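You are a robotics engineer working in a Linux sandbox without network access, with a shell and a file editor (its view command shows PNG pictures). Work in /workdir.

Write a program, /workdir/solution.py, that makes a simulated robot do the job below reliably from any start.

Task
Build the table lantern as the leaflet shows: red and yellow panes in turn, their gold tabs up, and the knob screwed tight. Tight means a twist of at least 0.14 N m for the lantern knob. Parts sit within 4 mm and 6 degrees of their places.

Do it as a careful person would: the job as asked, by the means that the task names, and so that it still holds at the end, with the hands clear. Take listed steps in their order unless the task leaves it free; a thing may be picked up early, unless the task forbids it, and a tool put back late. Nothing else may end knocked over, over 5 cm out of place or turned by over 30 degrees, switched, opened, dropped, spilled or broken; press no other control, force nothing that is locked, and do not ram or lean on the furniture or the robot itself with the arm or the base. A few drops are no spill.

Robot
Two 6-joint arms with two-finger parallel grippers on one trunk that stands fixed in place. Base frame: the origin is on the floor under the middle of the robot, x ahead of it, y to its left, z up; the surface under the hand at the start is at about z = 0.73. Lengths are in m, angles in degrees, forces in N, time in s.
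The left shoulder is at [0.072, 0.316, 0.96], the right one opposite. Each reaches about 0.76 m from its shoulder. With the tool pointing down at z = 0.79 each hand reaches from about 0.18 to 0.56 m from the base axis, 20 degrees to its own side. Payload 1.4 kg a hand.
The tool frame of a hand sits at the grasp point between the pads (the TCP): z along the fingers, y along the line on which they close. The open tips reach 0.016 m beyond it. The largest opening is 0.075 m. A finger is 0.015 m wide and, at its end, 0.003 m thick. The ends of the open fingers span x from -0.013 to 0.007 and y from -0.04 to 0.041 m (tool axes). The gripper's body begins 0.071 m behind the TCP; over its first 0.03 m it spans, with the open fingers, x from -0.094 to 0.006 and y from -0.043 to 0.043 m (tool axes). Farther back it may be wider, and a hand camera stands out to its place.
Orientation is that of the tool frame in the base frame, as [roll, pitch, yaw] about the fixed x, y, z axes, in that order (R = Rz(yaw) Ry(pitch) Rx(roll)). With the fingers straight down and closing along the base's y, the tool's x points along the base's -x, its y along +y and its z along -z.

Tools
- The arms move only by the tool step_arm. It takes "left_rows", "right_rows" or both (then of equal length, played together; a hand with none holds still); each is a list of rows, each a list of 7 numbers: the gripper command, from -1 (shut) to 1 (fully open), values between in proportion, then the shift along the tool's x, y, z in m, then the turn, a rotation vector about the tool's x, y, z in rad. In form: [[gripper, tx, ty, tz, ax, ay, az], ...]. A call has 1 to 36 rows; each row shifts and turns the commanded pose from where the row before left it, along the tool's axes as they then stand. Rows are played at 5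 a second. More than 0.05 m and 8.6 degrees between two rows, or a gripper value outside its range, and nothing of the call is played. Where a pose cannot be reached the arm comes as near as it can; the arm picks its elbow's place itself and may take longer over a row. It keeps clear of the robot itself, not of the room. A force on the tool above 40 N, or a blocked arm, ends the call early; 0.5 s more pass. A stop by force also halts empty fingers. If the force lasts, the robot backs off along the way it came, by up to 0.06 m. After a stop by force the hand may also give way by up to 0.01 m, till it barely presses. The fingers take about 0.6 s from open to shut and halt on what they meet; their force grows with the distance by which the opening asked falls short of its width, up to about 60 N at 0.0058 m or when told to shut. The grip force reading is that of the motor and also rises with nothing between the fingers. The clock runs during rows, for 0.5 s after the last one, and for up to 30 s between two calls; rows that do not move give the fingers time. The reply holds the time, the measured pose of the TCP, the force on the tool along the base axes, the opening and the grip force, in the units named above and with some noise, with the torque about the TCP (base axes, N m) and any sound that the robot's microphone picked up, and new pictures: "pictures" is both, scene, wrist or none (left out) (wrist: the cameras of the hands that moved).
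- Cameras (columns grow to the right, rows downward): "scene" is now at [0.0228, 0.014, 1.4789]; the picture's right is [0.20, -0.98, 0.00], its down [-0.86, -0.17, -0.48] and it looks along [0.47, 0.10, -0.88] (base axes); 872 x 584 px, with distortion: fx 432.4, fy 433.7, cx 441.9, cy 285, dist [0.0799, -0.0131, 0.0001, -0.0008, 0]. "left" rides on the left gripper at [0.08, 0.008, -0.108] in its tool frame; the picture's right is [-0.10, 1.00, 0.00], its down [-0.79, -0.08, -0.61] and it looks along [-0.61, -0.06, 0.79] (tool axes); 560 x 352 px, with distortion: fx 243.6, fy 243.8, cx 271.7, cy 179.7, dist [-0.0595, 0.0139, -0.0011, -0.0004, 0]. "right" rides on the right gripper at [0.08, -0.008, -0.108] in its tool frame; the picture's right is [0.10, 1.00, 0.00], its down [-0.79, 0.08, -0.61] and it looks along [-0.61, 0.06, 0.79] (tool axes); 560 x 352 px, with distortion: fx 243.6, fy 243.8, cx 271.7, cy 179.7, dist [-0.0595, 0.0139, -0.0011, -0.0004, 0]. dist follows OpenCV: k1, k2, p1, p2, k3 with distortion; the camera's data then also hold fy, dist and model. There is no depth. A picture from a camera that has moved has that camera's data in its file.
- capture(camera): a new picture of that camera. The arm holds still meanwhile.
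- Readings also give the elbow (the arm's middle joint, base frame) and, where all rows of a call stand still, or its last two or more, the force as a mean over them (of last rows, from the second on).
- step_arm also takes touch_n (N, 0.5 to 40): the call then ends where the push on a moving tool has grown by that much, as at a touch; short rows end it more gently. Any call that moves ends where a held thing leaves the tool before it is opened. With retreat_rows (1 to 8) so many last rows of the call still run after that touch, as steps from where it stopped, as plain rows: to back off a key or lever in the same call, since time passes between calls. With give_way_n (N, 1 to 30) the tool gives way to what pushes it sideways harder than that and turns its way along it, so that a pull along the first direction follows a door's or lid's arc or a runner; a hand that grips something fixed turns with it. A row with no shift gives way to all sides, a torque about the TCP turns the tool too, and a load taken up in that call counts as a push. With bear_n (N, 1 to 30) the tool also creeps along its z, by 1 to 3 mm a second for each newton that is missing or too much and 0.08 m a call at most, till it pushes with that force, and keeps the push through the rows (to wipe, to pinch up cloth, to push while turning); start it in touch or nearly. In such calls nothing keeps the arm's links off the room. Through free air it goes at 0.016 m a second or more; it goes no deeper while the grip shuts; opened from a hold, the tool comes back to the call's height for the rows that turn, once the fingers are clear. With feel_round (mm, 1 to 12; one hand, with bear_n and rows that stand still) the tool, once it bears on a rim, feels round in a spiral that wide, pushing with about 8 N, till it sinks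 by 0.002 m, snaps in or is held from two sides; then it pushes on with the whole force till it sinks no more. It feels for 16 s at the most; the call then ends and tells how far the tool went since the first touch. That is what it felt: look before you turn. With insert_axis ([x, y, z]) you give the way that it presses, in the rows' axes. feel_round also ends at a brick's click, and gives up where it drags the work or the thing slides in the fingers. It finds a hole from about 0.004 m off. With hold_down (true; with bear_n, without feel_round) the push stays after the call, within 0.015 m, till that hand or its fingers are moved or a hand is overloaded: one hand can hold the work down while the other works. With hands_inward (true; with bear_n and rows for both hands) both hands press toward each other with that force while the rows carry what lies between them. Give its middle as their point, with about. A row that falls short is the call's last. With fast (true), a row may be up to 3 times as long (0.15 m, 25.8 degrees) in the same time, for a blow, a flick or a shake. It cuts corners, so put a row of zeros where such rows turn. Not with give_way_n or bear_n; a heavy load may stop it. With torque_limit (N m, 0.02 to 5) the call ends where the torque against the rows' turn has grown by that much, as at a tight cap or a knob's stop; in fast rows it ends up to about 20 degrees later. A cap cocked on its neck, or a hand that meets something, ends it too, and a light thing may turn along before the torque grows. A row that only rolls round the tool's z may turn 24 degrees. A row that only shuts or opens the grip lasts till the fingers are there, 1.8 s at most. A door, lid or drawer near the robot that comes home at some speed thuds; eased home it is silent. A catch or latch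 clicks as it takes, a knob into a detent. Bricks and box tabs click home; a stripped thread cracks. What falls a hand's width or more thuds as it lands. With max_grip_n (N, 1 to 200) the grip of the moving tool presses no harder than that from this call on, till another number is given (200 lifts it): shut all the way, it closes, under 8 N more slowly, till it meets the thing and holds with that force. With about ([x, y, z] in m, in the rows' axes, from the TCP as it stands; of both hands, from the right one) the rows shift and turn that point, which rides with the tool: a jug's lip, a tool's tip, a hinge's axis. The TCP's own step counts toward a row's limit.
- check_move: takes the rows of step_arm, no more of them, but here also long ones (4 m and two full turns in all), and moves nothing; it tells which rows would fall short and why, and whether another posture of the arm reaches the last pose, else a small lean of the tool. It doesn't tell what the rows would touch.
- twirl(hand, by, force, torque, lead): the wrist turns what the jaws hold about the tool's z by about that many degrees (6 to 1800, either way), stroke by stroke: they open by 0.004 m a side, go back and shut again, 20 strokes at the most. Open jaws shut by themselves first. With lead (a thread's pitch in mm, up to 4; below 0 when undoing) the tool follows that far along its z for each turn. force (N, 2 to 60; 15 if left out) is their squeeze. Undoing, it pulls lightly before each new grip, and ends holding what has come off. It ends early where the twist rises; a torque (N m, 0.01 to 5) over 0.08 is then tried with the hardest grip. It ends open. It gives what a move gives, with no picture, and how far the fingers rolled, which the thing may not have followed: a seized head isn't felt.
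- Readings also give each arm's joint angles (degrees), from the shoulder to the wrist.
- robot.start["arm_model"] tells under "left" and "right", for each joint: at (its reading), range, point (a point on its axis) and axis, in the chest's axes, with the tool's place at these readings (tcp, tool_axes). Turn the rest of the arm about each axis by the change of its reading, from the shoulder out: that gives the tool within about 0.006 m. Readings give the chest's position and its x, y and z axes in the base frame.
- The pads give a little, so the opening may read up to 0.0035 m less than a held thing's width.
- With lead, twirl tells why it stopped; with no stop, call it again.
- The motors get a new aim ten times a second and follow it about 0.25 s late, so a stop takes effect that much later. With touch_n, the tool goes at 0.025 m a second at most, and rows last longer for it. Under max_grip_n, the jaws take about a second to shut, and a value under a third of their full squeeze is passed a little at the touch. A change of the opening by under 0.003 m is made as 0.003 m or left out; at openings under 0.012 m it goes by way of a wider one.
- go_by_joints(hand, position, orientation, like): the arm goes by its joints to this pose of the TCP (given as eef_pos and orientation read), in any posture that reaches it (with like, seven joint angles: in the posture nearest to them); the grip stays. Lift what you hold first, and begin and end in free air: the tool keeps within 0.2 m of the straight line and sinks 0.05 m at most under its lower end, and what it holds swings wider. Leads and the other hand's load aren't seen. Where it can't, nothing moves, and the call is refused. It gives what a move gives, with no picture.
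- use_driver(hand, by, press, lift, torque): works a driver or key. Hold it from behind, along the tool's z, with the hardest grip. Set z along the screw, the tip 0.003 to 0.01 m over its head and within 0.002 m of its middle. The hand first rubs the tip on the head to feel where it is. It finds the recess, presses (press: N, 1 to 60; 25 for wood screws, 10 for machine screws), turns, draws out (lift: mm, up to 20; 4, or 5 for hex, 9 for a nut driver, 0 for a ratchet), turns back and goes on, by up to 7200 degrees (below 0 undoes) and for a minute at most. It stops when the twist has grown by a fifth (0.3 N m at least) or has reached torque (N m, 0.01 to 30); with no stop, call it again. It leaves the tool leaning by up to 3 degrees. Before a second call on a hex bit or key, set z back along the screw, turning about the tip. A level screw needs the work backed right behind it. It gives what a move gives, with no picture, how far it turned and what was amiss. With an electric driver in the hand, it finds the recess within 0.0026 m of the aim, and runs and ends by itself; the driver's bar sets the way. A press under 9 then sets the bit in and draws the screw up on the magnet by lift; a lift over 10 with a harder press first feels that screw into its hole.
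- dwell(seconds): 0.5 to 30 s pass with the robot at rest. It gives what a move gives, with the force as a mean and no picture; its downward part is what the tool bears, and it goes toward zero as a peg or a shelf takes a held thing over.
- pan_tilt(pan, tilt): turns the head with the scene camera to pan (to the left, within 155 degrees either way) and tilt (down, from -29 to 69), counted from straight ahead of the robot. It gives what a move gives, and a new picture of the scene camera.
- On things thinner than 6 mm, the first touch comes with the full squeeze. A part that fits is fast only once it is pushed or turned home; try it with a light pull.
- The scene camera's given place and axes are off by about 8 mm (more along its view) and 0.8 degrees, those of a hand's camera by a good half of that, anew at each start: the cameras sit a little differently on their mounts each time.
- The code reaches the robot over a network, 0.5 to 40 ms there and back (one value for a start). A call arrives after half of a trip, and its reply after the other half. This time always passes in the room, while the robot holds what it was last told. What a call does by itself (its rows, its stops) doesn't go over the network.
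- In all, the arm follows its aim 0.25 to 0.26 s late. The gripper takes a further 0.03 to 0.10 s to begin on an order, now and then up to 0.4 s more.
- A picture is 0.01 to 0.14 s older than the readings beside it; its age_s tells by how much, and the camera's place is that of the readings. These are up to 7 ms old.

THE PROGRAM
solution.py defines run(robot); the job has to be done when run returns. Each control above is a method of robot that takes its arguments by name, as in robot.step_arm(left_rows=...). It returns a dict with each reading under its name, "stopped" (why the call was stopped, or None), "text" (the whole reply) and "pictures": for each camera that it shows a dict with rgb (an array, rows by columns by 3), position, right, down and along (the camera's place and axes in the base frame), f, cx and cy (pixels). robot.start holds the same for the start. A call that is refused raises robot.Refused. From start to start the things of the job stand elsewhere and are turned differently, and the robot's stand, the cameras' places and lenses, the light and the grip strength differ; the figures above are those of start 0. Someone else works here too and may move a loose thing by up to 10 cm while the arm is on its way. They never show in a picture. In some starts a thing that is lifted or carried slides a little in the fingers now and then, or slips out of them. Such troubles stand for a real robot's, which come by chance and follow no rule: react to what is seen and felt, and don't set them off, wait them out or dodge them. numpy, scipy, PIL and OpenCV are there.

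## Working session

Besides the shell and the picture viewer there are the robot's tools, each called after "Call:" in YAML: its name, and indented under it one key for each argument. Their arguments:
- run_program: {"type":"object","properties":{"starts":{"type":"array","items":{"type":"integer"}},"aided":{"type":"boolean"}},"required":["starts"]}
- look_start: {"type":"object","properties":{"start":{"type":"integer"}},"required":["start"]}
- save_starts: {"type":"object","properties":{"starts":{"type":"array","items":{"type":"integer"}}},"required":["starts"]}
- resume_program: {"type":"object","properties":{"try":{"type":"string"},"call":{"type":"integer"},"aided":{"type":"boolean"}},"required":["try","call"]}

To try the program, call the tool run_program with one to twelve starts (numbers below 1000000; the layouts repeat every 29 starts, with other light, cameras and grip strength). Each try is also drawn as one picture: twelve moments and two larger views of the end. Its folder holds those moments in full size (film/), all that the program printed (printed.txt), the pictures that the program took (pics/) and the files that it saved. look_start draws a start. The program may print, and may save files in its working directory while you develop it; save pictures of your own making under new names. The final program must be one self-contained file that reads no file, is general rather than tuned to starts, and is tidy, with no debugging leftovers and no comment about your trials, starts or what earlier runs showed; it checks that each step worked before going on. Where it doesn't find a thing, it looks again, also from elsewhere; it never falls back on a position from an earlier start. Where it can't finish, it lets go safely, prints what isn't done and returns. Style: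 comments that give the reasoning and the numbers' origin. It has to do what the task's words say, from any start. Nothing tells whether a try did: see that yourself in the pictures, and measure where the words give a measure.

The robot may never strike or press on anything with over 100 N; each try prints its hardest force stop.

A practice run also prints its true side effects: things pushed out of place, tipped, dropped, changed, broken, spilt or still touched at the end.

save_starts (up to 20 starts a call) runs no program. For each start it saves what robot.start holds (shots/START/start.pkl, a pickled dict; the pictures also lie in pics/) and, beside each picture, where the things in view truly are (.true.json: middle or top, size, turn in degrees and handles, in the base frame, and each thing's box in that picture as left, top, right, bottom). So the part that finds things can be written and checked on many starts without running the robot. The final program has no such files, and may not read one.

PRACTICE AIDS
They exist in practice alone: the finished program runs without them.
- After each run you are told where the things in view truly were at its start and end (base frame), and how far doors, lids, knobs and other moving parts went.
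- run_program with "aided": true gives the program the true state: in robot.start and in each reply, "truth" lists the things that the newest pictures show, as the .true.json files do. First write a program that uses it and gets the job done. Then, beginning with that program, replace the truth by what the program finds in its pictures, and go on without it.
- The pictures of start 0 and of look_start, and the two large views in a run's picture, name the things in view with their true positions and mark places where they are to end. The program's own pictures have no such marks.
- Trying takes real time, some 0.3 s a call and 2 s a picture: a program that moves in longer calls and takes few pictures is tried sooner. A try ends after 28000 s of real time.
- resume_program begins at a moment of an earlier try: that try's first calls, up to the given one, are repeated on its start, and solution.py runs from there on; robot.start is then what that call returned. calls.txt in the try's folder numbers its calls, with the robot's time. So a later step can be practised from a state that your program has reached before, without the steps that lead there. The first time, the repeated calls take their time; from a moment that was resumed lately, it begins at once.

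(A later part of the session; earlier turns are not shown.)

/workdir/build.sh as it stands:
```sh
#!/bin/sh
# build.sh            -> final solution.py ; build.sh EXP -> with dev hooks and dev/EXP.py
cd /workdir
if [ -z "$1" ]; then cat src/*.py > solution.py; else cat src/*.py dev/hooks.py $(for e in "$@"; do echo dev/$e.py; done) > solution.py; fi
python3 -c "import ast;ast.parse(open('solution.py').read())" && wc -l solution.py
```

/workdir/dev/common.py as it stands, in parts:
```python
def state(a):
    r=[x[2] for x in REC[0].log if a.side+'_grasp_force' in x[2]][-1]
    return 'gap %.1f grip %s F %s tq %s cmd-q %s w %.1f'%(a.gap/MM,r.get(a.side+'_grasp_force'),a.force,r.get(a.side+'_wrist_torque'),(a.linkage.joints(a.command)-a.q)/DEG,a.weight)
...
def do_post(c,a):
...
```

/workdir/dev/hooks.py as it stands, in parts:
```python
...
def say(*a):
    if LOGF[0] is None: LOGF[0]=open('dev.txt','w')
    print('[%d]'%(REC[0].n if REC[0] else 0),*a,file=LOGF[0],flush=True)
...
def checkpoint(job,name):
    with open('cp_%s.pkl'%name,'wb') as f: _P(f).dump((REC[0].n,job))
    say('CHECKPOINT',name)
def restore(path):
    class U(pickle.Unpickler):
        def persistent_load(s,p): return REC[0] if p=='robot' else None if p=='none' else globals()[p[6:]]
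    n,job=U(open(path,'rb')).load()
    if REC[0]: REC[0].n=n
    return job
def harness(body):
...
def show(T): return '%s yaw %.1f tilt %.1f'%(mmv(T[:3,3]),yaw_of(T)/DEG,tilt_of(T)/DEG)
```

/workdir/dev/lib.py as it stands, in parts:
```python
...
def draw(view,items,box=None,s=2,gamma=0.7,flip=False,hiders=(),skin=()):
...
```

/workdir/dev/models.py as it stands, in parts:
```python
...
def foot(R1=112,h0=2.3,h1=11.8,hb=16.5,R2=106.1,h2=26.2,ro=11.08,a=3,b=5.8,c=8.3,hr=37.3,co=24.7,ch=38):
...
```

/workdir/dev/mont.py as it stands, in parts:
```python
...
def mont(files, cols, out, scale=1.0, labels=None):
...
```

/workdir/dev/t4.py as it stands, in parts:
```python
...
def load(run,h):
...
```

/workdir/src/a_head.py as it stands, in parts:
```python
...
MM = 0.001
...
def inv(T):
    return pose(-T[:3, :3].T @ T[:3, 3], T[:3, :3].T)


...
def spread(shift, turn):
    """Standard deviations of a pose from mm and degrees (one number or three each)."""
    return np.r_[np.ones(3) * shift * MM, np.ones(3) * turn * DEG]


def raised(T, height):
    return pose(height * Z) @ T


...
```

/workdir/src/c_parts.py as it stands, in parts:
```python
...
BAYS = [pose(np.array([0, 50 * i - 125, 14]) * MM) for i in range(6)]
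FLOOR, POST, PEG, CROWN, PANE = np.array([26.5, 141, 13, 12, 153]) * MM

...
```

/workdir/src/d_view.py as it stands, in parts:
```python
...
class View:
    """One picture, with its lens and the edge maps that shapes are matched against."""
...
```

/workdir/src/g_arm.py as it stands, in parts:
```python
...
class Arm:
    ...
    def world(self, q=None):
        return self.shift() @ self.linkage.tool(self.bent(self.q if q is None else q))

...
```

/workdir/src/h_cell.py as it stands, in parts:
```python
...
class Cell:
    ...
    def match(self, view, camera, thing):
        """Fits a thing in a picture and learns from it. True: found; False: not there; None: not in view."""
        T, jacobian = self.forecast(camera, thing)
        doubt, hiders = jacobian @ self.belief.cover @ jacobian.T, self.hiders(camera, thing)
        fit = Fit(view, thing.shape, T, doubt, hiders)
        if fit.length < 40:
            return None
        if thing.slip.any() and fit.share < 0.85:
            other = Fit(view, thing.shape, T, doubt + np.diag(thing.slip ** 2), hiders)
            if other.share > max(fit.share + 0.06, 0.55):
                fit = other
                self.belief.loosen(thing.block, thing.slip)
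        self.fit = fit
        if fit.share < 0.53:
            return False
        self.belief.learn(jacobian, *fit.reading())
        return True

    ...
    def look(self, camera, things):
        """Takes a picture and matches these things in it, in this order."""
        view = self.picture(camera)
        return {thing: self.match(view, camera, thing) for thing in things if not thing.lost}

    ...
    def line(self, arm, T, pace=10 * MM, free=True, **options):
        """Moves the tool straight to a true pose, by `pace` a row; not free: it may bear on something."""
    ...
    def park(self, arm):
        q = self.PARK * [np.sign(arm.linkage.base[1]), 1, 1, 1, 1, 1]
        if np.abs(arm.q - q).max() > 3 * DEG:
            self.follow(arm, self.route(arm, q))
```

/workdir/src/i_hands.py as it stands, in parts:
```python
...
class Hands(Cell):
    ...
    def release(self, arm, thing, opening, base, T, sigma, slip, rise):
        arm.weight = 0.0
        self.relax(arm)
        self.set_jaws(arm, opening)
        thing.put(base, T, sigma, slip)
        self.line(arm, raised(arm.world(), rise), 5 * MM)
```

```bash
cd /workdir && cat dev/hooks.py dev/aided.py dev/common.py dev/e3.py dev/lib.py dev/mont.py dev/crop.py; cat runs/008_start27/dev.txt | head -120; ls runs/008_start27 runs/008_start27/pics
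```

```text
# ======== development hooks (never part of the final program)
import pickle, time, os, sys, traceback
np.set_printoptions(precision=2,suppress=True,linewidth=170)
class Rec:
    def __init__(s,robot): s._r=robot; s.start=robot.start; s.Refused=robot.Refused; s.log=[('start',{},robot.start)]; s.n=0
    def __getattr__(s,name):
        if name.startswith('_'): raise AttributeError(name)
        def call(**kw):
            s.n+=1
            try: r=getattr(s._r,name)(**kw)
            except s.Refused as e: say('REFUSED',name,str(e)[:300]); raise
            s.log.append((name,kw,{**r,'pictures':{c:{k:v for k,v in p.items() if k!='rgb'} for c,p in (r.get('pictures') or {}).items()}}))
            if r.get('stopped'): say('   STOPPED',name,r['stopped'])
            if 'sound' in r['text']: say('   SOUND',[l for l in r['text'].split('\n') if 'sound' in l])
            return r
        return call
REC=[None]; LOGF=[None]; T0=time.time()
def say(*a):
    if LOGF[0] is None: LOGF[0]=open('dev.txt','w')
    print('[%d]'%(REC[0].n if REC[0] else 0),*a,file=LOGF[0],flush=True)
_match=Cell.match; _picture=Cell.picture; OBS=[]
def match(self,view,camera,thing):
    T0,J=self.forecast(camera,thing); D=J@self.belief.cover@J.T; hid=self.hiders(camera,thing); self.fit=None
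    r=_match(self,view,camera,thing); f=self.fit
    if f is not None:
        say('   see',camera.name,thing.name,r,'share %.2f len %d'%(f.share,f.length),'step',(f.step/spread(1,1)).round(1),'sd',(np.sqrt(np.diag(D))/spread(1,1)).round(1))
        OBS.append(dict(n=REC[0].n,cam=camera.name,name=thing.name,T0=T0,T=f.pose(),doubt=D,ok=r,share=f.share,camT=camera.world(),slip=thing.slip,
            others=[(t.name,inv(camera.world())@t.world()) for t in self.things if t is not thing and not t.lost],
            arms=[(a.side,a.gap,[inv(camera.world())@T for sh,T in a.bodies()]) for a in self.arms]))
    return r
Cell.match=match
class _P(pickle.Pickler):
    def persistent_id(s,o):
        if isinstance(o,Rec): return 'robot'
        if isinstance(o,type) and globals().get(o.__name__) is o: return 'class:'+o.__name__
        if isinstance(o,View): return 'none'
def checkpoint(job,name):
    with open('cp_%s.pkl'%name,'wb') as f: _P(f).dump((REC[0].n,job))
    say('CHECKPOINT',name)
def restore(path):
    class U(pickle.Unpickler):
        def persistent_load(s,p): return REC[0] if p=='robot' else None if p=='none' else globals()[p[6:]]
    n,job=U(open(path,'rb')).load()
    if REC[0]: REC[0].n=n
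    return job
def harness(body):
    def run(robot):
        REC[0]=Rec(robot); LOGF[0]=None; OBS.clear(); t=time.time(); c=time.process_time()
        try: body(REC[0])
        except Exception: say(traceback.format_exc()); print(traceback.format_exc()[-600:])
        finally:
            say('END real %.0f s, cpu %.0f s'%(time.time()-t,time.process_time()-c))
            pickle.dump(REC[0].log,open('log.pkl','wb')); pickle.dump(OBS,open('obs.pkl','wb'))
    return run
def mmv(v): return (np.asarray(v)/MM).round(1)
def show(T): return '%s yaw %.1f tilt %.1f'%(mmv(T[:3,3]),yaw_of(T)/DEG,tilt_of(T)/DEG)
def from_truth(c,truth):
    def T(t): return pose([*t['centre'][:2],t['foot_top_z'][0]],t['yaw']*DEG*Z)
    def add(name,shape,parent,T,sigma,slip=np.zeros(6)):
        t=Thing(c.belief,name,shape); t.put(parent,T,sigma,slip); c.things.append(t); return t
    g=lambda n:[t for t in truth if n in t['name']]
    rest=spread([2,2,.15],[.05,.05,1]); slip=spread([4,4,0],[0,0,3])
    c.foot=add('foot',foot_shape(),None,T(g('foot')[0]),rest,slip); c.crown=add('crown',crown_shape(),None,T(g('crown')[0]),rest,slip)
    c.roof=add('roof',roof_shape(),None,T(g('roof')[0]),rest,slip); c.candle=add('candle',candle_shape(),None,T(g('candle')[0]),rest*[1,1,1,1,1,0],slip*[1,1,0,0,0,0])
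    def mean(L): M=T(L[0]); M[:3,3]=[*np.mean([t['centre'][:2] for t in L],0),TABLE]; return M
    c.stand=add('stand',stand_shape(),None,mean(g('post')),rest,slip); c.rack=add('rack',rack_shape(),None,mean(g('pane')),rest,slip)
    c.posts=[add('post',post_shape(),c.stand,at,spread([.4,.4,.3],[.5,.5,0])) for at in COLLARS]
    c.panes=[add('pane',pane_shape(),c.rack,at,spread([1,.5,.3],[1,.3,.5])) for at in BAYS]
    for p in c.panes: p.colour=min(g('pane'),key=lambda t:np.linalg.norm(t['centre'][:2]-p.world()[:2,3]))['name'][0]
def begin(robot):
    c=Hands(robot)
    for a in c.arms:
        c.see_fingers(a,View(robot.start['pictures'][a.side])); say('fingers',c.fit.share,c.fit.step/spread(1,1))
        c.sync(a); say(robot.log[-1][2]['text'][:200].replace('\n',' | '))
        c.park(a)
    v=c.turn_head(0,58); from_truth(c,robot.log[-1][2]['truth'])
    for t in c.things: c.match(v,c.head,t)
    say('head',step_between(v.read,c.head.T)/spread(1,1))
    return c
def state(a):
    r=[x[2] for x in REC[0].log if a.side+'_grasp_force' in x[2]][-1]
    return 'gap %.1f grip %s F %s tq %s cmd-q %s w %.1f'%(a.gap/MM,r.get(a.side+'_grasp_force'),a.force,r.get(a.side+'_wrist_torque'),(a.linkage.joints(a.command)-a.q)/DEG,a.weight)
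def res(r): return 'miss %.1f left %s'%(r[0]/MM,(r[1]/spread(1,1)).round(1))
def flat(T): return pose([*T[:2,3],TABLE],yaw_of(T)*Z)
O=np.zeros((1,3)); ALL=range(0,360,15)
def do_post(c,a):
    post=min([p for p in c.posts if p.parent is c.stand],key=lambda p:np.linalg.norm(p.world()[:2,3]-a.linkage.base[:2]))
    free=[S for S in SOCKETS if all(p.parent is not c.foot or np.linalg.norm(p.T[:2,3]-S[:2,3])>0.02 for p in c.posts)]
    S=max(free,key=lambda S:np.linalg.norm((c.foot.world()@S)[:2,3]-a.linkage.base[:2]))
    hold,goal,m=c.choose(a,post,grasps(mm(0,0,110),ALL,(20,25,30)),0.032,0.04,c.foot.world()@S@pose(0.027*Z)@spins(24),0.04)
    c.take(a,post,hold,0.016,0.032,40,0.04,0.3,[c.foot,c.stand]); say(state(a))
    rel=inv(c.foot.world())@goal
    for k in range(3):
        r=c.lower(a,post,c.foot,rel,0.013,O,0.6*MM,[c.foot]); say('post down',res(r),state(a))
        if r[1][2]<0.004: break
        c.line(a,raised(a.world(),0.02),4*MM)
    return post,rel
def body(robot):
    c=begin(robot); L,R=c.arms
    f=c.foot.world()[:3,3]
    a=L; h=np.arctan2(*(f-a.linkage.base)[1::-1])
    for dz,dh,p in [(0.24,0,40),(0.2,25,35)]:
        c.travel(a,grasp(f+dz*Z-0.04*heading(h),h+dh*DEG,p*DEG)); c.look(a.camera,c.things[:2])
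    goal=pose([0.35,0.06,TABLE],(-92+20)*DEG*Z)
    hold,goal,m=c.choose(L,c.foot,grasps(mm(0,0,37),ALL,(5,15)),0.062,0.02,goal[None],0.02,margin=0.003)
    c.take(L,c.foot,hold,0.0494,0.062,60,0.025,6.0,[c.crown]); say(state(L)); c.inspect(L,c.foot,[c.crown]); say(show(c.foot.world()))
    c.line(L,raised(goal,0.02)@inv(c.foot.T),5*MM); c.inspect(L,c.foot,[c.crown]); say(state(L),show(c.foot.world()))
    c.line(L,raised(goal,-0.004)@inv(c.foot.T),3*MM,free=False); say(state(L),show(c.foot.world()))
    c.release(L,c.foot,0.062,None,flat(c.foot.world()),spread([3,3,.15],[.05,.05,2]),spread([8,8,0],[0,0,5]),0.08); c.look(L.camera,[c.crown,c.foot]); say('foot',show(c.foot.world()))
    c.park(L); c.look(c.head,c.things[:4])
    checkpoint(c,'foot')
    hold,goal,m=c.choose(a,c.candle,grasps(mm(0,0,55),ALL,(15,25,35)),0.055,0.05,c.foot.world()@pose(FLOOR*Z)@spins(24),0.03)
    c.take(a,c.candle,hold,0.038,0.055,20,0.05,0.6,[c.foot]); say(state(a))
    rel=inv(c.foot.world())@goal
    say('candle down',res(c.lower(a,c.candle,c.foot,rel,0.012,O,0.6*MM,[c.foot])),state(a))
    c.release(a,c.candle,0.055,c.foot,rel,spread([.7,.7,3],[1,1,0]),np.zeros(6),0.06); c.look(a.camera,[c.foot,c.candle]); say('candle',show(c.candle.T))
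    checkpoint(c,'candle')
    for k in range(6):
        post,rel=do_post(c,a)
        if k==0:
            T=a.world()
            for z in (0.006,0.012,-0.005,-0.012,-0.02,0.006,0.012,-0.005):
                c.line(a,raised(T,z),2*MM,free=False); say('pull',z,show(inv(c.foot.world()@rel)@post.world()),state(a))
        c.release(a,post,0.032,c.foot,rel,spread([.7,.7,3],[2,2,0]),np.zeros(6),0.06); c.look(a.camera,[c.foot,post]);c.look(c.head,[c.foot,post]); say('post',show(inv(rel)@post.T))
    c.park(a); c.look(c.head,[c.foot]+c.posts)
    checkpoint(c,'posts')
run=harness(body)
import sys,pickle,glob,json,os,time
sys.path.insert(0,'/workdir/dev')
SRC=sorted(glob.glob('/workdir/src/*.py'))
for f in SRC: exec(compile(open(f).read(),f,'exec'))
from mont import mont
np.set_printoptions(precision=4,suppress=True,linewidth=190)
def draw(view,items,box=None,s=2,gamma=0.7,flip=False,hiders=(),skin=()):
    img=(255*view.rgb**gamma).astype('uint8')[...,::-1]
    x0,y0,x1,y1=box if box is not None else (0,0,view.width,view.height); x0=max(int(x0),0);y0=max(int(y0),0);x1=int(x1);y1=int(y1)
    img=cv2.resize(img[y0:y1,x0:x1],None,fx=s,fy=s,interpolation=cv2.INTER_CUBIC)
    def dots(P,c):
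        for u in (view.project(P)-[x0,y0]+0.5)*s-0.5: cv2.circle(img,(int(round(u[0]*8)),int(round(u[1]*8))),7 if s>2 else 3,c,-1,cv2.LINE_AA,3)
    for i,(sh,T) in enumerate(items):
        p,t=visible_edges(view,sh,T,[(a,b,-0.0003) for j,(a,b) in enumerate(items) if j!=i]+list(hiders))
        dots(apply(T,p),[(0,255,0),(255,255,0),(255,0,255)][i%3])
    for sh,T in skin:
        P=apply(T,sh.skin); dots(P[P[:,2]>0.03],(0,255,255))
    return img[::-1,::-1].copy() if flip else img
def shot(s): return pickle.load(open(f'/workdir/shots/{s}/start.pkl','rb'))
def shot_truth(s): return json.load(open(glob.glob(f'/workdir/shots/{s}/pics/*scene.true.json')[0]))['things']
import sys, cv2, numpy as np
def mont(files, cols, out, scale=1.0, labels=None):
    ims=[cv2.imread(f) if isinstance(f,str) else f for f in files]
    h=max(i.shape[0] for i in ims); w=max(i.shape[1] for i in ims)
    rows=(len(ims)+cols-1)//cols
    M=np.zeros((rows*h,cols*w,3),np.uint8)
    for k,i in enumerate(ims):
        r,c=divmod(k,cols); M[r*h:r*h+i.shape[0],c*w:c*w+i.shape[1]]=i
        if labels: cv2.putText(M,str(labels[k]),(c*w+5,r*h+25),0,0.8,(0,255,0),2)
    if scale!=1: M=cv2.resize(M,None,fx=scale,fy=scale,interpolation=cv2.INTER_AREA if scale<1 else cv2.INTER_CUBIC)
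    cv2.imwrite(out,M)
if __name__=='__main__':
    mont(sys.argv[4:],int(sys.argv[1]),sys.argv[3],float(sys.argv[2]))
import sys, cv2
f,x0,y0,x1,y1,s,out=sys.argv[1],*map(int,sys.argv[2:6]),float(sys.argv[6]),sys.argv[7]
i=cv2.imread(f)[y0:y1,x0:x1]
cv2.imwrite(out,cv2.resize(i,None,fx=s,fy=s,interpolation=cv2.INTER_CUBIC))
[0] fingers 0.9054312059945053 [ -1.77 -10.06   1.67   0.37  -0.15  -0.03]
[1] time_s: 1.1 | left_eef_pos: [0.1862, 0.629, 0.9614] | left_orientation: [179.0, -0.4, -179.7] | left_contact_force: [0.0, 0.6, -0.1] | left_wrist_torque: [0.02, 0.01, -0.02] | left_finger_gap: 0.075 | left_grasp_
[2] fingers 0.9054054054054054 [-2.12  2.42 -0.84 -0.04 -0.31  0.39]
[3] time_s: 5.8 | left_eef_pos: [0.1561, 0.3917, 1.0482] | left_orientation: [-179.4, 25.7, -135.2] | left_contact_force: [-0.5, 2.7, 2.2] | left_wrist_torque: [0.03, -0.04, -0.07] | left_finger_gap: 0.075 | left_gra
[5]    see scene foot True share 0.74 len 1808 step [15.8 -1.   7.6  0.3 -0.6 -0.2] sd [11.6 11.3  8.7  0.7  0.7  1.2]
[5]    see scene crown True share 0.89 len 1406 step [ 1.3 -1.7  1.9 -0.1 -0.2  0.2] sd [3.  3.7 2.1 0.2 0.3 1.1]
[5]    see scene roof True share 0.72 len 862 step [ 4.2 -1.3  0.9 -0.1 -0.2  0.3] sd [2.6 2.9 1.  0.2 0.2 1.1]
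[5]    see scene candle True share 0.96 len 121 step [-0.7 -0.4 -0.  -0.  -0.   0. ] sd [2.4 2.4 0.8 0.2 0.2 0.3]
[5]    see scene stand True share 0.63 len 487 step [-1.9 -0.8  0.1 -0.   0.   0. ] sd [2.9 2.2 1.3 0.2 0.2 1. ]
[5]    see scene rack True share 0.72 len 941 step [-0.4  0.8  0.4 -0.   0.   0. ] sd [2.2 2.7 1.4 0.2 0.1 1. ]
[5]    see scene post True share 0.61 len 95 step [-0.1  0.2  0.  -0.2 -0.  -0.1] sd [0.8 0.7 1.  0.5 0.5 0.3]
[5]    see scene post True share 0.78 len 90 step [ 0.   0.  -0.1 -0.   0.1 -0. ] sd [0.8 0.7 0.9 0.5 0.5 0.3]
[5]    see scene post True share 0.72 len 97 step [ 0.   0.  -0.1 -0.1  0.1  0. ] sd [0.8 0.6 1.  0.5 0.5 0.3]
[5]    see scene post True share 0.83 len 91 step [ 0.   0.1 -0.1 -0.1  0.1 -0. ] sd [0.8 0.6 1.  0.5 0.5 0.3]
[5]    see scene post True share 0.86 len 98 step [-0.   0.1 -0.1 -0.1  0.   0. ] sd [0.8 0.7 1.1 0.5 0.5 0.3]
[5]    see scene post True share 0.75 len 91 step [ 0.   0.  -0.1 -0.1  0.1  0. ] sd [0.8 0.7 1.  0.5 0.5 0.3]
[5]    see scene pane True share 0.68 len 404 step [-0.4  0.1  0.1 -1.4 -0.  -0.1] sd [1.4 0.8 1.2 1.  0.3 0.5]
[5]    see scene pane True share 0.65 len 388 step [-0.5 -0.   0.   0.4 -0.1  0.1] sd [1.3 0.8 1.1 1.  0.3 0.5]
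[5]    see scene pane True share 0.66 len 378 step [-0.5  0.1  0.3 -1.7 -0.  -0. ] sd [1.2 0.8 1.  1.  0.3 0.5]
[5]    see scene pane True share 0.64 len 300 step [-0.5  0.  -0.   0.3 -0.1 -0.1] sd [1.2 0.8 1.  1.  0.3 0.5]
[5]    see scene pane True share 0.66 len 319 step [-0.6 -0.  -0.   0.3 -0.1 -0.1] sd [1.2 0.8 1.  1.  0.3 0.5]
[5]    see scene pane True share 0.69 len 296 step [-0.7 -0.   0.1  0.1 -0.1 -0. ] sd [1.3 0.7 1.  1.  0.3 0.5]
[5] head [-2.79 -0.57 10.02 -0.33 -0.92  0.09]
[7]    see left foot True share 0.73 len 797 step [11.2 -4.7  1.6 -0.9 -2.6  2.4] sd [17.6 19.6 10.7  2.5  2.3  2.4]
[7]    see left crown True share 0.82 len 1203 step [-0.1 -0.7 -0.5 -0.1  0.2 -0. ] sd [1.5 1.9 1.9 0.4 0.4 0.5]
[9]    see left foot True share 0.68 len 1525 step [-0.3 -0.4 -0.3 -0.2  0.   0. ] sd [1.6 1.7 1.2 0.3 0.3 0.3]
[9]    see left crown True share 0.80 len 371 step [ 0.5  0.8  0.5 -0.  -0.1  0.1] sd [0.7 0.8 0.7 0.2 0.1 0.2]
[12]    see left crown True share 0.80 len 1213 step [ 0.2  1.2 -0.9  0.1  0.1  0.1] sd [1.7 2.4 2.7 0.3 0.4 0.3]
[12]    see left foot True share 0.80 len 2333 step [ 0.2  0.1 -0.4 -0.  -0.   0. ] sd [0.9 0.8 1.  0.2 0.2 0.2]
[14]    see left crown True share 0.75 len 1122 step [-0.3  0.1 -0.8 -0.   0.1  0. ] sd [0.9 1.1 1.1 0.2 0.2 0.2]
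[14]    see left foot True share 0.81 len 2330 step [-0.2 -0.2 -0.5 -0.1 -0.   0.1] sd [0.5 0.5 0.5 0.1 0.1 0.1]
[18] gap 47.3 grip 52.2 F [  0.5   1.4 -11.7] tq [-0.07, -0.1, 0.0] cmd-q [ 0.02 -3.37 -2.22 -0.14  0.19 -0.08] w 8.5
[19]    see left crown True share 0.74 len 1143 step [ 4.8 -1.8  1.4 -0.  -0.2 -0.3] sd [0.8 1.1 0.9 0.1 0.1 0.2]
[19]    see left foot True share 0.74 len 2174 step [ 0.5  0.1  0.1  0.5 -0.5 -0. ] sd [1.3 1.3 1.3 1.2 1.2 1.2]
[20]    see scene crown True share 0.88 len 1407 step [-4.4  1.7  0.2 -0.   0.   0.3] sd [1.3 1.2 0.8 0.1 0.1 0.3]
[20]    see scene foot True share 0.73 len 1182 step [ 0.3 -1.  -0.5 -0.  -0.  -0. ] sd [0.7 0.8 0.8 0.2 0.2 0.2]
[20] [389.6 139.7 745. ] yaw -91.8 tilt 1.2
[22]    see left crown True share 0.73 len 1112 step [ 0.5 -0.2  1.   0.1 -0.1 -0. ] sd [1.3 1.5 1.3 0.2 0.2 0.3]
[22]    see left foot True share 0.74 len 2176 step [ 0.   0.1  0.1 -0.  -0.  -0. ] sd [0.3 0.3 0.3 0.1 0.1 0.1]
[23]    see scene crown True share 0.86 len 1407 step [-0.1  0.   0.1 -0.   0.  -0. ] sd [0.4 0.4 0.7 0.1 0.1 0.2]
[23]    see scene foot True share 0.81 len 1096 step [ 0.4  0.2  0.   0.   0.  -0. ] sd [0.5 0.6 0.7 0.2 0.2 0.2]
[23] gap 47.3 grip 52.0 F [-3.4  3.1 -8.5] tq [-0.14, -0.02, -0.09] cmd-q [-0.03 -1.68 -1.84 -0.8  -0.15 -0.27] w 8.0 [349.5  58.9 750. ] yaw -71.9 tilt 0.2
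[24] gap 47.3 grip 52.3 F [-1.6 -0.2 -3.5] tq [0.24, -0.07, 0.09] cmd-q [ 0.39 -1.05 -0.54 -2.28  0.1   0.49] w 8.0 [350.   59.2 730.1] yaw -72.0 tilt 0.1
[28]    see left crown True share 0.83 len 1886 step [-0.3  0.2 -0.1  0.   0.   0. ] sd [1.1 1.2 1.  0.2 0.2 0.2]
[28]    see left foot True share 0.81 len 2302 step [ 0.  -0.3  0.2  0.   0.  -0.1] sd [3.1 3.1 0.5 0.1 0.1 2. ]
[28] foot [349.7  59.  730. ] yaw -72.1 tilt 0.0
[30]    see scene foot True share 0.78 len 2007 step [ 0.3  0.   0.  -0.   0.  -0. ] sd [0.5 0.6 0.5 0.1 0.1 0.2]
[30]    see scene crown True share 0.88 len 1407 step [-0.   0.   0.1 -0.   0.  -0. ] sd [0.3 0.3 0.5 0.1 0.1 0.1]
[30]    see scene roof True share 0.74 len 861 step [ 0.1  0.   0.1 -0.  -0.   0. ] sd [0.6 0.4 0.5 0.1 0.1 0.3]
[30]    see scene candle True share 0.98 len 121 step [-0.1  0.  -0.  -0.  -0.  -0. ] sd [0.9 0.6 0.4 0.1 0.1 0.2]
[30] CHECKPOINT foot
[33]    see left candle True share 0.81 len 316 step [-0.7  0.9 -1.8  0.1  0.2  0. ] sd [1.5 1.6 1.5 0.2 0.2 0.3]
[35]    see left foot True share 0.88 len 85 step [ 0.1 -0.4  0.2 -0.   0.  -0. ] sd [1.  0.8 0.7 0.2 0.2 0.2]
[35]    see left candle True share 0.61 len 347 step [ 0.  -0.3 -0.1  0.  -0.  -0. ] sd [0.6 0.6 0.5 0.1 0.1 0.2]
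[39] gap 37.0 grip 20.4 F [ 1.1 -0.6 -3.7] tq [-0.06, -0.05, -0.01] cmd-q [ 0.07 -1.21 -1.    0.01  0.09  0.07] w 1.0
[41]    see left foot True share 0.78 len 1489 step [ 0.5 -1.3 -0.2 -0.   0.   0. ] sd [1.6 1.5 0.8 0.3 0.3 0.2]
[41]    see left candle True share 0.63 len 292 step [ 0.4 -0.8  0.5 -0.1  0.   0. ] sd [1.3 1.3 1.3 1.2 1.2 1.2]
[43]    see left foot True share 0.73 len 1675 step [ 0.2  0.2 -0.3  0.   0.   0. ] sd [0.6 0.6 0.4 0.1 0.1 0.1]
[43]    see left candle True share 0.65 len 291 step [-0.  -0.1  0.  -0.   0.   0. ] sd [0.5 0.4 0.4 0.4 0.4 1.2]
[44]    see scene foot True share 0.77 len 1641 step [ 0.   0.   0.1 -0.   0.  -0. ] sd [0.3 0.3 0.4 0.1 0.1 0.1]
[44]    see scene candle True share 0.81 len 63 step [-0.2  0.1  0.1 -0.1 -0.1  0. ] sd [0.5 0.5 0.6 0.3 0.3 1.2]
[48] candle down miss 0.6 left [ 0.3 -0.2 -1.2  0.   0.2  0.1] gap 37.0 grip 19.7 F [3.5 0.8 5.1] tq [0.24, 0.1, 0.01] cmd-q [ 0.03  0.93  0.68 -1.12  0.32  0.65] w 0.2
[52]    see left foot True share 0.78 len 1308 step [ 0.1 -0.3  0.6  0.  -0.   0. ] sd [0.9 1.  0.6 0.2 0.2 0.2]
[52]    see left candle True share 0.74 len 262 step [-0.2  0.6 -0.8 -0.4 -0.1  0. ] sd [0.8 0.8 3.  1.  1.  0.1]
[52] candle [-0.   0.6 25.7] yaw -15.0 tilt 0.4
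[52] CHECKPOINT candle
[56]    see left stand True share 0.65 len 253 step [-0.2 -2.6  0.7 -0.2  0.2  0.5] sd [2.4 1.9 1.2 0.3 0.3 0.3]
[56]    see left post False share 0.52 len 219 step [-0.2 -0.2 -0.2  0.1 -0.1 -0. ] sd [0.6 0.7 0.7 0.4 0.4 0.3]
[56] Traceback (most recent call last):
  File "solution.py", line 1193, in run
    try: body(REC[0])
         ~~~~^^^^^^^^
  File "solution.py", line 1263, in body
    post,rel=do_post(c,a)
             ~~~~~~~^^^^^
  File "solution.py", line 1235, in do_post
    c.take(a,post,hold,0.016,0.032,40,0.04,0.3,[c.foot,c.stand]); say(state(a))
    ~~~~~~^^^^^^^^^^^^^^^^^^^^^^^^^^^^^^^^^^^^^^^^^^^^^^^^^^^^^^
  File "solution.py", line 1105, in take
    raise Trouble('the %s is not where it was' % thing.name)
<run_path>.Trouble: the post is not where it was

[56] END real 111 s, cpu 15 s
runs/008_start27:
calls.txt
cp_candle.pkl
cp_foot.pkl
dev.txt
film
film.png
log.pkl
obs.pkl
pics
printed.txt
solution.py

runs/008_start27/pics:
000_left.json
000_left.png
000_right.json
000_right.png
000_scene.json
000_scene.png
007_scene.json
007_scene.png
010_left.json
010_left.png
012_left.json
012_left.png
016_left.json
016_left.png
018_left.json
018_left.png
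024_left.json
024_left.png
025_scene.json
025_scene.png
028_left.json
028_left.png
029_scene.json
029_scene.png
035_left.json
035_left.png
038_scene.json
038_scene.png
042_left.json
042_left.png
044_left.json
044_left.png
053_left.json
053_left.png
055_left.json
055_left.png
056_scene.json
056_scene.png
066_left.json
066_left.png
071_left.json
071_left.png
```

```bash
cd /workdir && cat > dev/ov.py <<'EOF'
# overlay of the observations of a run: python3 dev/ov.py RUN N [scale] -> view/ov.png
import sys; sys.path.insert(0,'/workdir/dev')
from lib import *
SH=dict(foot=foot_shape,crown=crown_shape,candle=candle_shape,post=post_shape,stand=stand_shape,pane=pane_shape,rack=rack_shape,roof=roof_shape,knob=knob_shape)
def pics_of(run):
    """call number -> picture file stem, in order of the log"""
    log=pickle.load(open(run+'/log.pkl','rb')); files=sorted(glob.glob(run+'/pics/*.png'))
    out={}
    byc={c:[f for f in files if f.endswith('_'+c+'.png') and not os.path.basename(f).startswith('000')] for c in ('left','right','scene')}
    seq={c:[] for c in byc}
    for name,kw,r in log[1:]:
        for c,p in (r.get('pictures') or {}).items(): seq[c].append((r.get('_n'),p))
    for c in byc:
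        for (n,p),f in zip(seq[c][::-1],byc[c][::-1]): out[n]=(f,p)
    return out
def view_of(f,p): return View({**p,'rgb':cv2.imread(f)[...,::-1]})
if __name__=='__main__':
    run=glob.glob('/workdir/runs/'+sys.argv[1]+'*')[0]; P=pics_of(run); obs=pickle.load(open(run+'/obs.pkl','rb'))
    ims=[]; s=int(os.environ.get('S',2))
    for n in map(int,sys.argv[2:]):
        v=view_of(*P[n]); items=[(SH[o['name'].split()[-1]](),o['T']) for o in obs if o['n']==n]
        ims.append(draw(v,items,s=s,flip='scene' not in P[n][0]))
    mont(ims,2 if len(ims)>1 else 1,'/workdir/view/ov.png',labels=sys.argv[2:])
EOF
sed -i "s/s.log.append((name,kw,{\*\*r,'pictures'/s.log.append((name,kw,{**r,'_n':s.n,'pictures'/" dev/hooks.py && grep -n "_n" dev/hooks.py | head; python3 dev/crop.py runs/008_start27/pics/071_left.png 0 0 560 352 2.5 view/a.png; cat runs/008_start27/calls.txt | tail -30
```

```text
13:            s.log.append((name,kw,{**r,'_n':s.n,'pictures':{c:{k:v for k,v in p.items() if k!='rgb'} for c,p in (r.get('pictures') or {}).items()}}))
36:        if isinstance(o,type) and globals().get(o.__name__) is o: return 'class:'+o.__name__
27 54.9 s step_arm
28 54.9 s capture
29 62.2 s step_arm
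30 62.2 s capture
31 70.7 s step_arm
32 72.1 s step_arm
33 72.1 s capture
34 74.2 s step_arm
35 74.2 s capture
36 76.5 s step_arm
37 77.5 s step_arm
38 79.8 s step_arm
39 83.2 s step_arm
40 89.3 s step_arm
41 89.3 s capture
42 92.0 s step_arm
43 92.0 s capture
44 92.6 s capture
45 94.2 s step_arm
46 95.2 s step_arm
47 96.1 s step_arm
48 98.8 s step_arm
49 99.8 s step_arm
50 101.1 s step_arm
51 104.5 s step_arm
52 104.5 s capture
53 113.2 s step_arm
54 116.5 s step_arm
55 118.6 s step_arm
56 118.7 s capture
```

View /workdir/view/a.png

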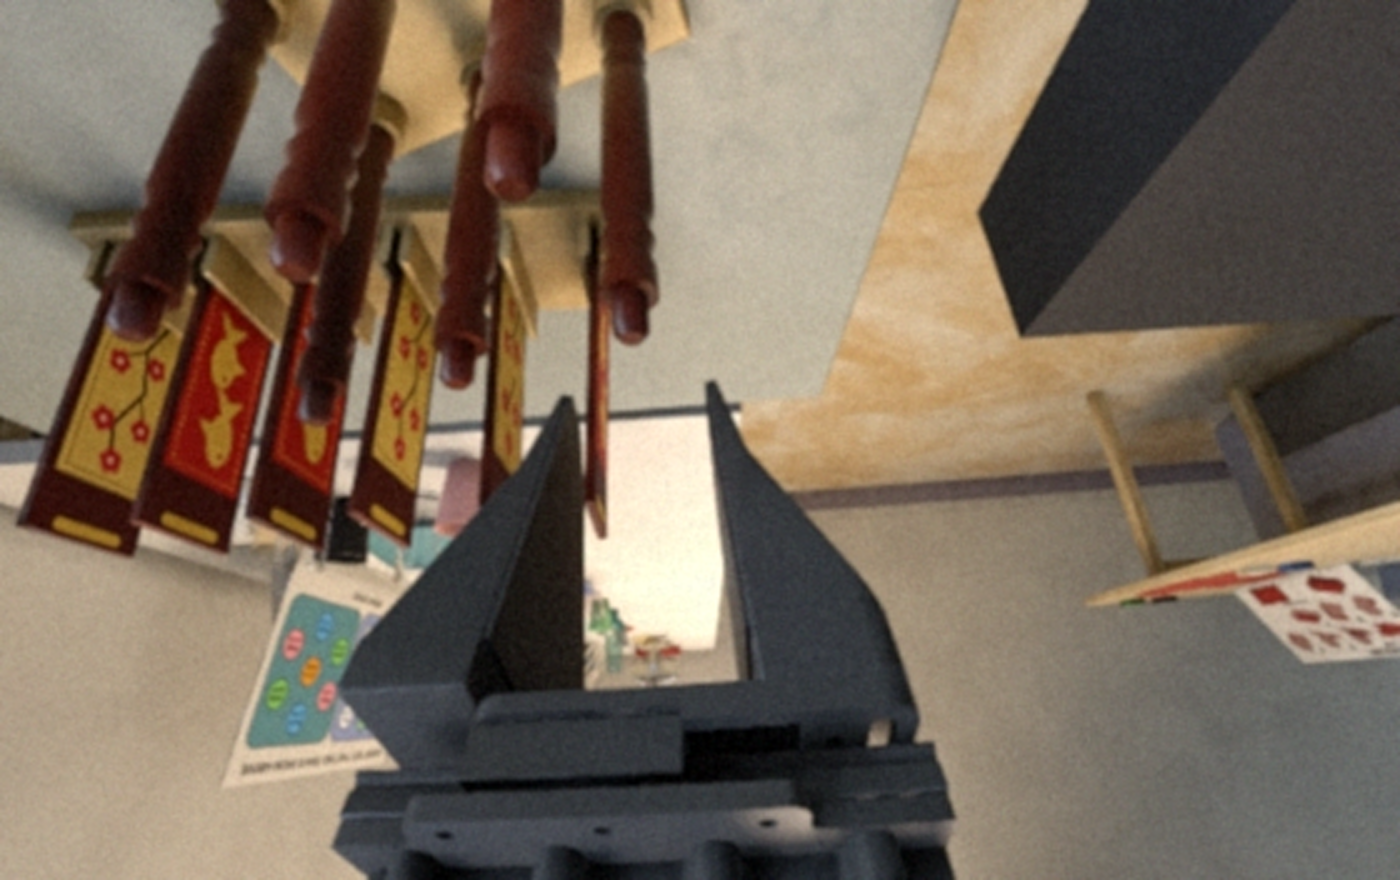

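```bash
cd /workdir && python3 - <<'EOF'
import re
s=open('src/h_cell.py').read()
s=s.replace("if fit.share < 0.53:","if fit.share < NEEDED.get(thing.name, 0.53):")
open('src/h_cell.py','w').write(s)
s=open('src/c_parts.py').read()
s=s.replace("FLOOR, POST,","NEEDED = {'post': 0.4, 'roof': 0.4}\nFLOOR, POST,")
open('src/c_parts.py','w').write(s)
EOF
cat > dev/e4.py <<'EOF'
def body(robot):
    c=restore('/workdir/runs/008_start27/cp_candle.pkl'); L,R=c.arms; a=L
    for k in range(6):
        post,rel=do_post(c,a)
        if k==0:
            T=a.world()
            for z in (0.006,0.012,-0.005,-0.012,-0.02,0.006,0.012,-0.005):
                c.line(a,raised(T,z),2*MM,free=False); say('pull',z,show(inv(c.foot.world()@rel)@post.world()),state(a))
        c.release(a,post,0.032,c.foot,rel,spread([.7,.7,3],[2,2,0]),np.zeros(6),0.06); c.look(a.camera,[c.foot,post]);c.look(c.head,[c.foot,post]); say('post',show(inv(rel)@post.T))
        checkpoint(c,'post%d'%k)
    c.park(a); c.look(c.head,[c.foot]+c.posts)
    checkpoint(c,'posts')
run=harness(body)
EOF
./build.sh aided common e4
```

```text
1255 solution.py
```

Call:
resume_program:
  try: "008_start27"
  call: 52
  aided: true

```text
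start 27: the program ran to its end; ended at 370 s after 147 calls; force stops 0; side effects: none; picture: runs/009_start27/film.png
truly, at the start (base frame, m): lantern foot middle [0.399, 0.136, 0.75], turned -92.0 degrees; battery candle middle [0.544, 0.077, 0.777], turned 3.0 degrees; lantern post middle [0.305, 0.367, 0.82], turned -163.0 degrees; lantern post middle [0.358, 0.383, 0.82], turned -163.0 degrees; lantern post middle [0.41, 0.4, 0.82], turned -163.0 degrees; lantern post middle [0.321, 0.315, 0.82], turned -163.0 degrees; lantern post middle [0.374, 0.332, 0.82], turned -163.0 degrees; lantern post middle [0.426, 0.348, 0.82], turned -163.0 degrees; fish pane middle [0.336, 0.507, 0.82], turned -94.0 degrees; blossom pane middle [0.384, 0.504, 0.82], turned -94.0 degrees; fish pane middle [0.483, 0.497, 0.82], turned -94.0 degrees; blossom pane middle [0.436, 0.5, 0.82], turned -94.0 degrees; fish pane middle [0.533, 0.494, 0.82], turned -94.0 degrees; blossom pane middle [0.583, 0.491, 0.82], turned -94.0 degrees; crown frame middle [0.34, -0.144, 0.736], turned -71.0 degrees; lantern roof middle [0.583, -0.159, 0.779], turned -6.0 degrees
truly, at the end (base frame, m): lantern foot middle [0.351, 0.059, 0.75], turned -72.0 degrees; battery candle middle [0.352, 0.059, 0.803], turned -88.0 degrees; lantern post middle [0.499, -0.03, 0.738], turned 37.0 degrees; lantern post middle [0.408, 0.122, 0.827], turned -132.0 degrees; lantern post middle [0.325, 0.14, 0.827], turned 124.0 degrees; lantern post middle [0.377, -0.022, 0.827], turned -133.0 degrees; lantern post middle [0.294, -0.005, 0.827], turned 80.0 degrees; lantern post middle [0.268, 0.076, 0.827], turned 123.0 degrees; fish pane middle [0.336, 0.507, 0.82], turned -94.0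 degrees; blossom pane middle [0.384, 0.504, 0.82], turned -94.0 degrees; fish pane middle [0.483, 0.497, 0.82], turned -94.0 degrees; blossom pane middle [0.436, 0.5, 0.82], turned -94.0 degrees; fish pane middle [0.533, 0.494, 0.82], turned -94.0 degrees; blossom pane middle [0.583, 0.491, 0.82], turned -94.0 degrees; crown frame middle [0.34, -0.144, 0.736], turned -71.0 degrees; lantern roof middle [0.583, -0.159, 0.779], turned -6.0 degrees
```

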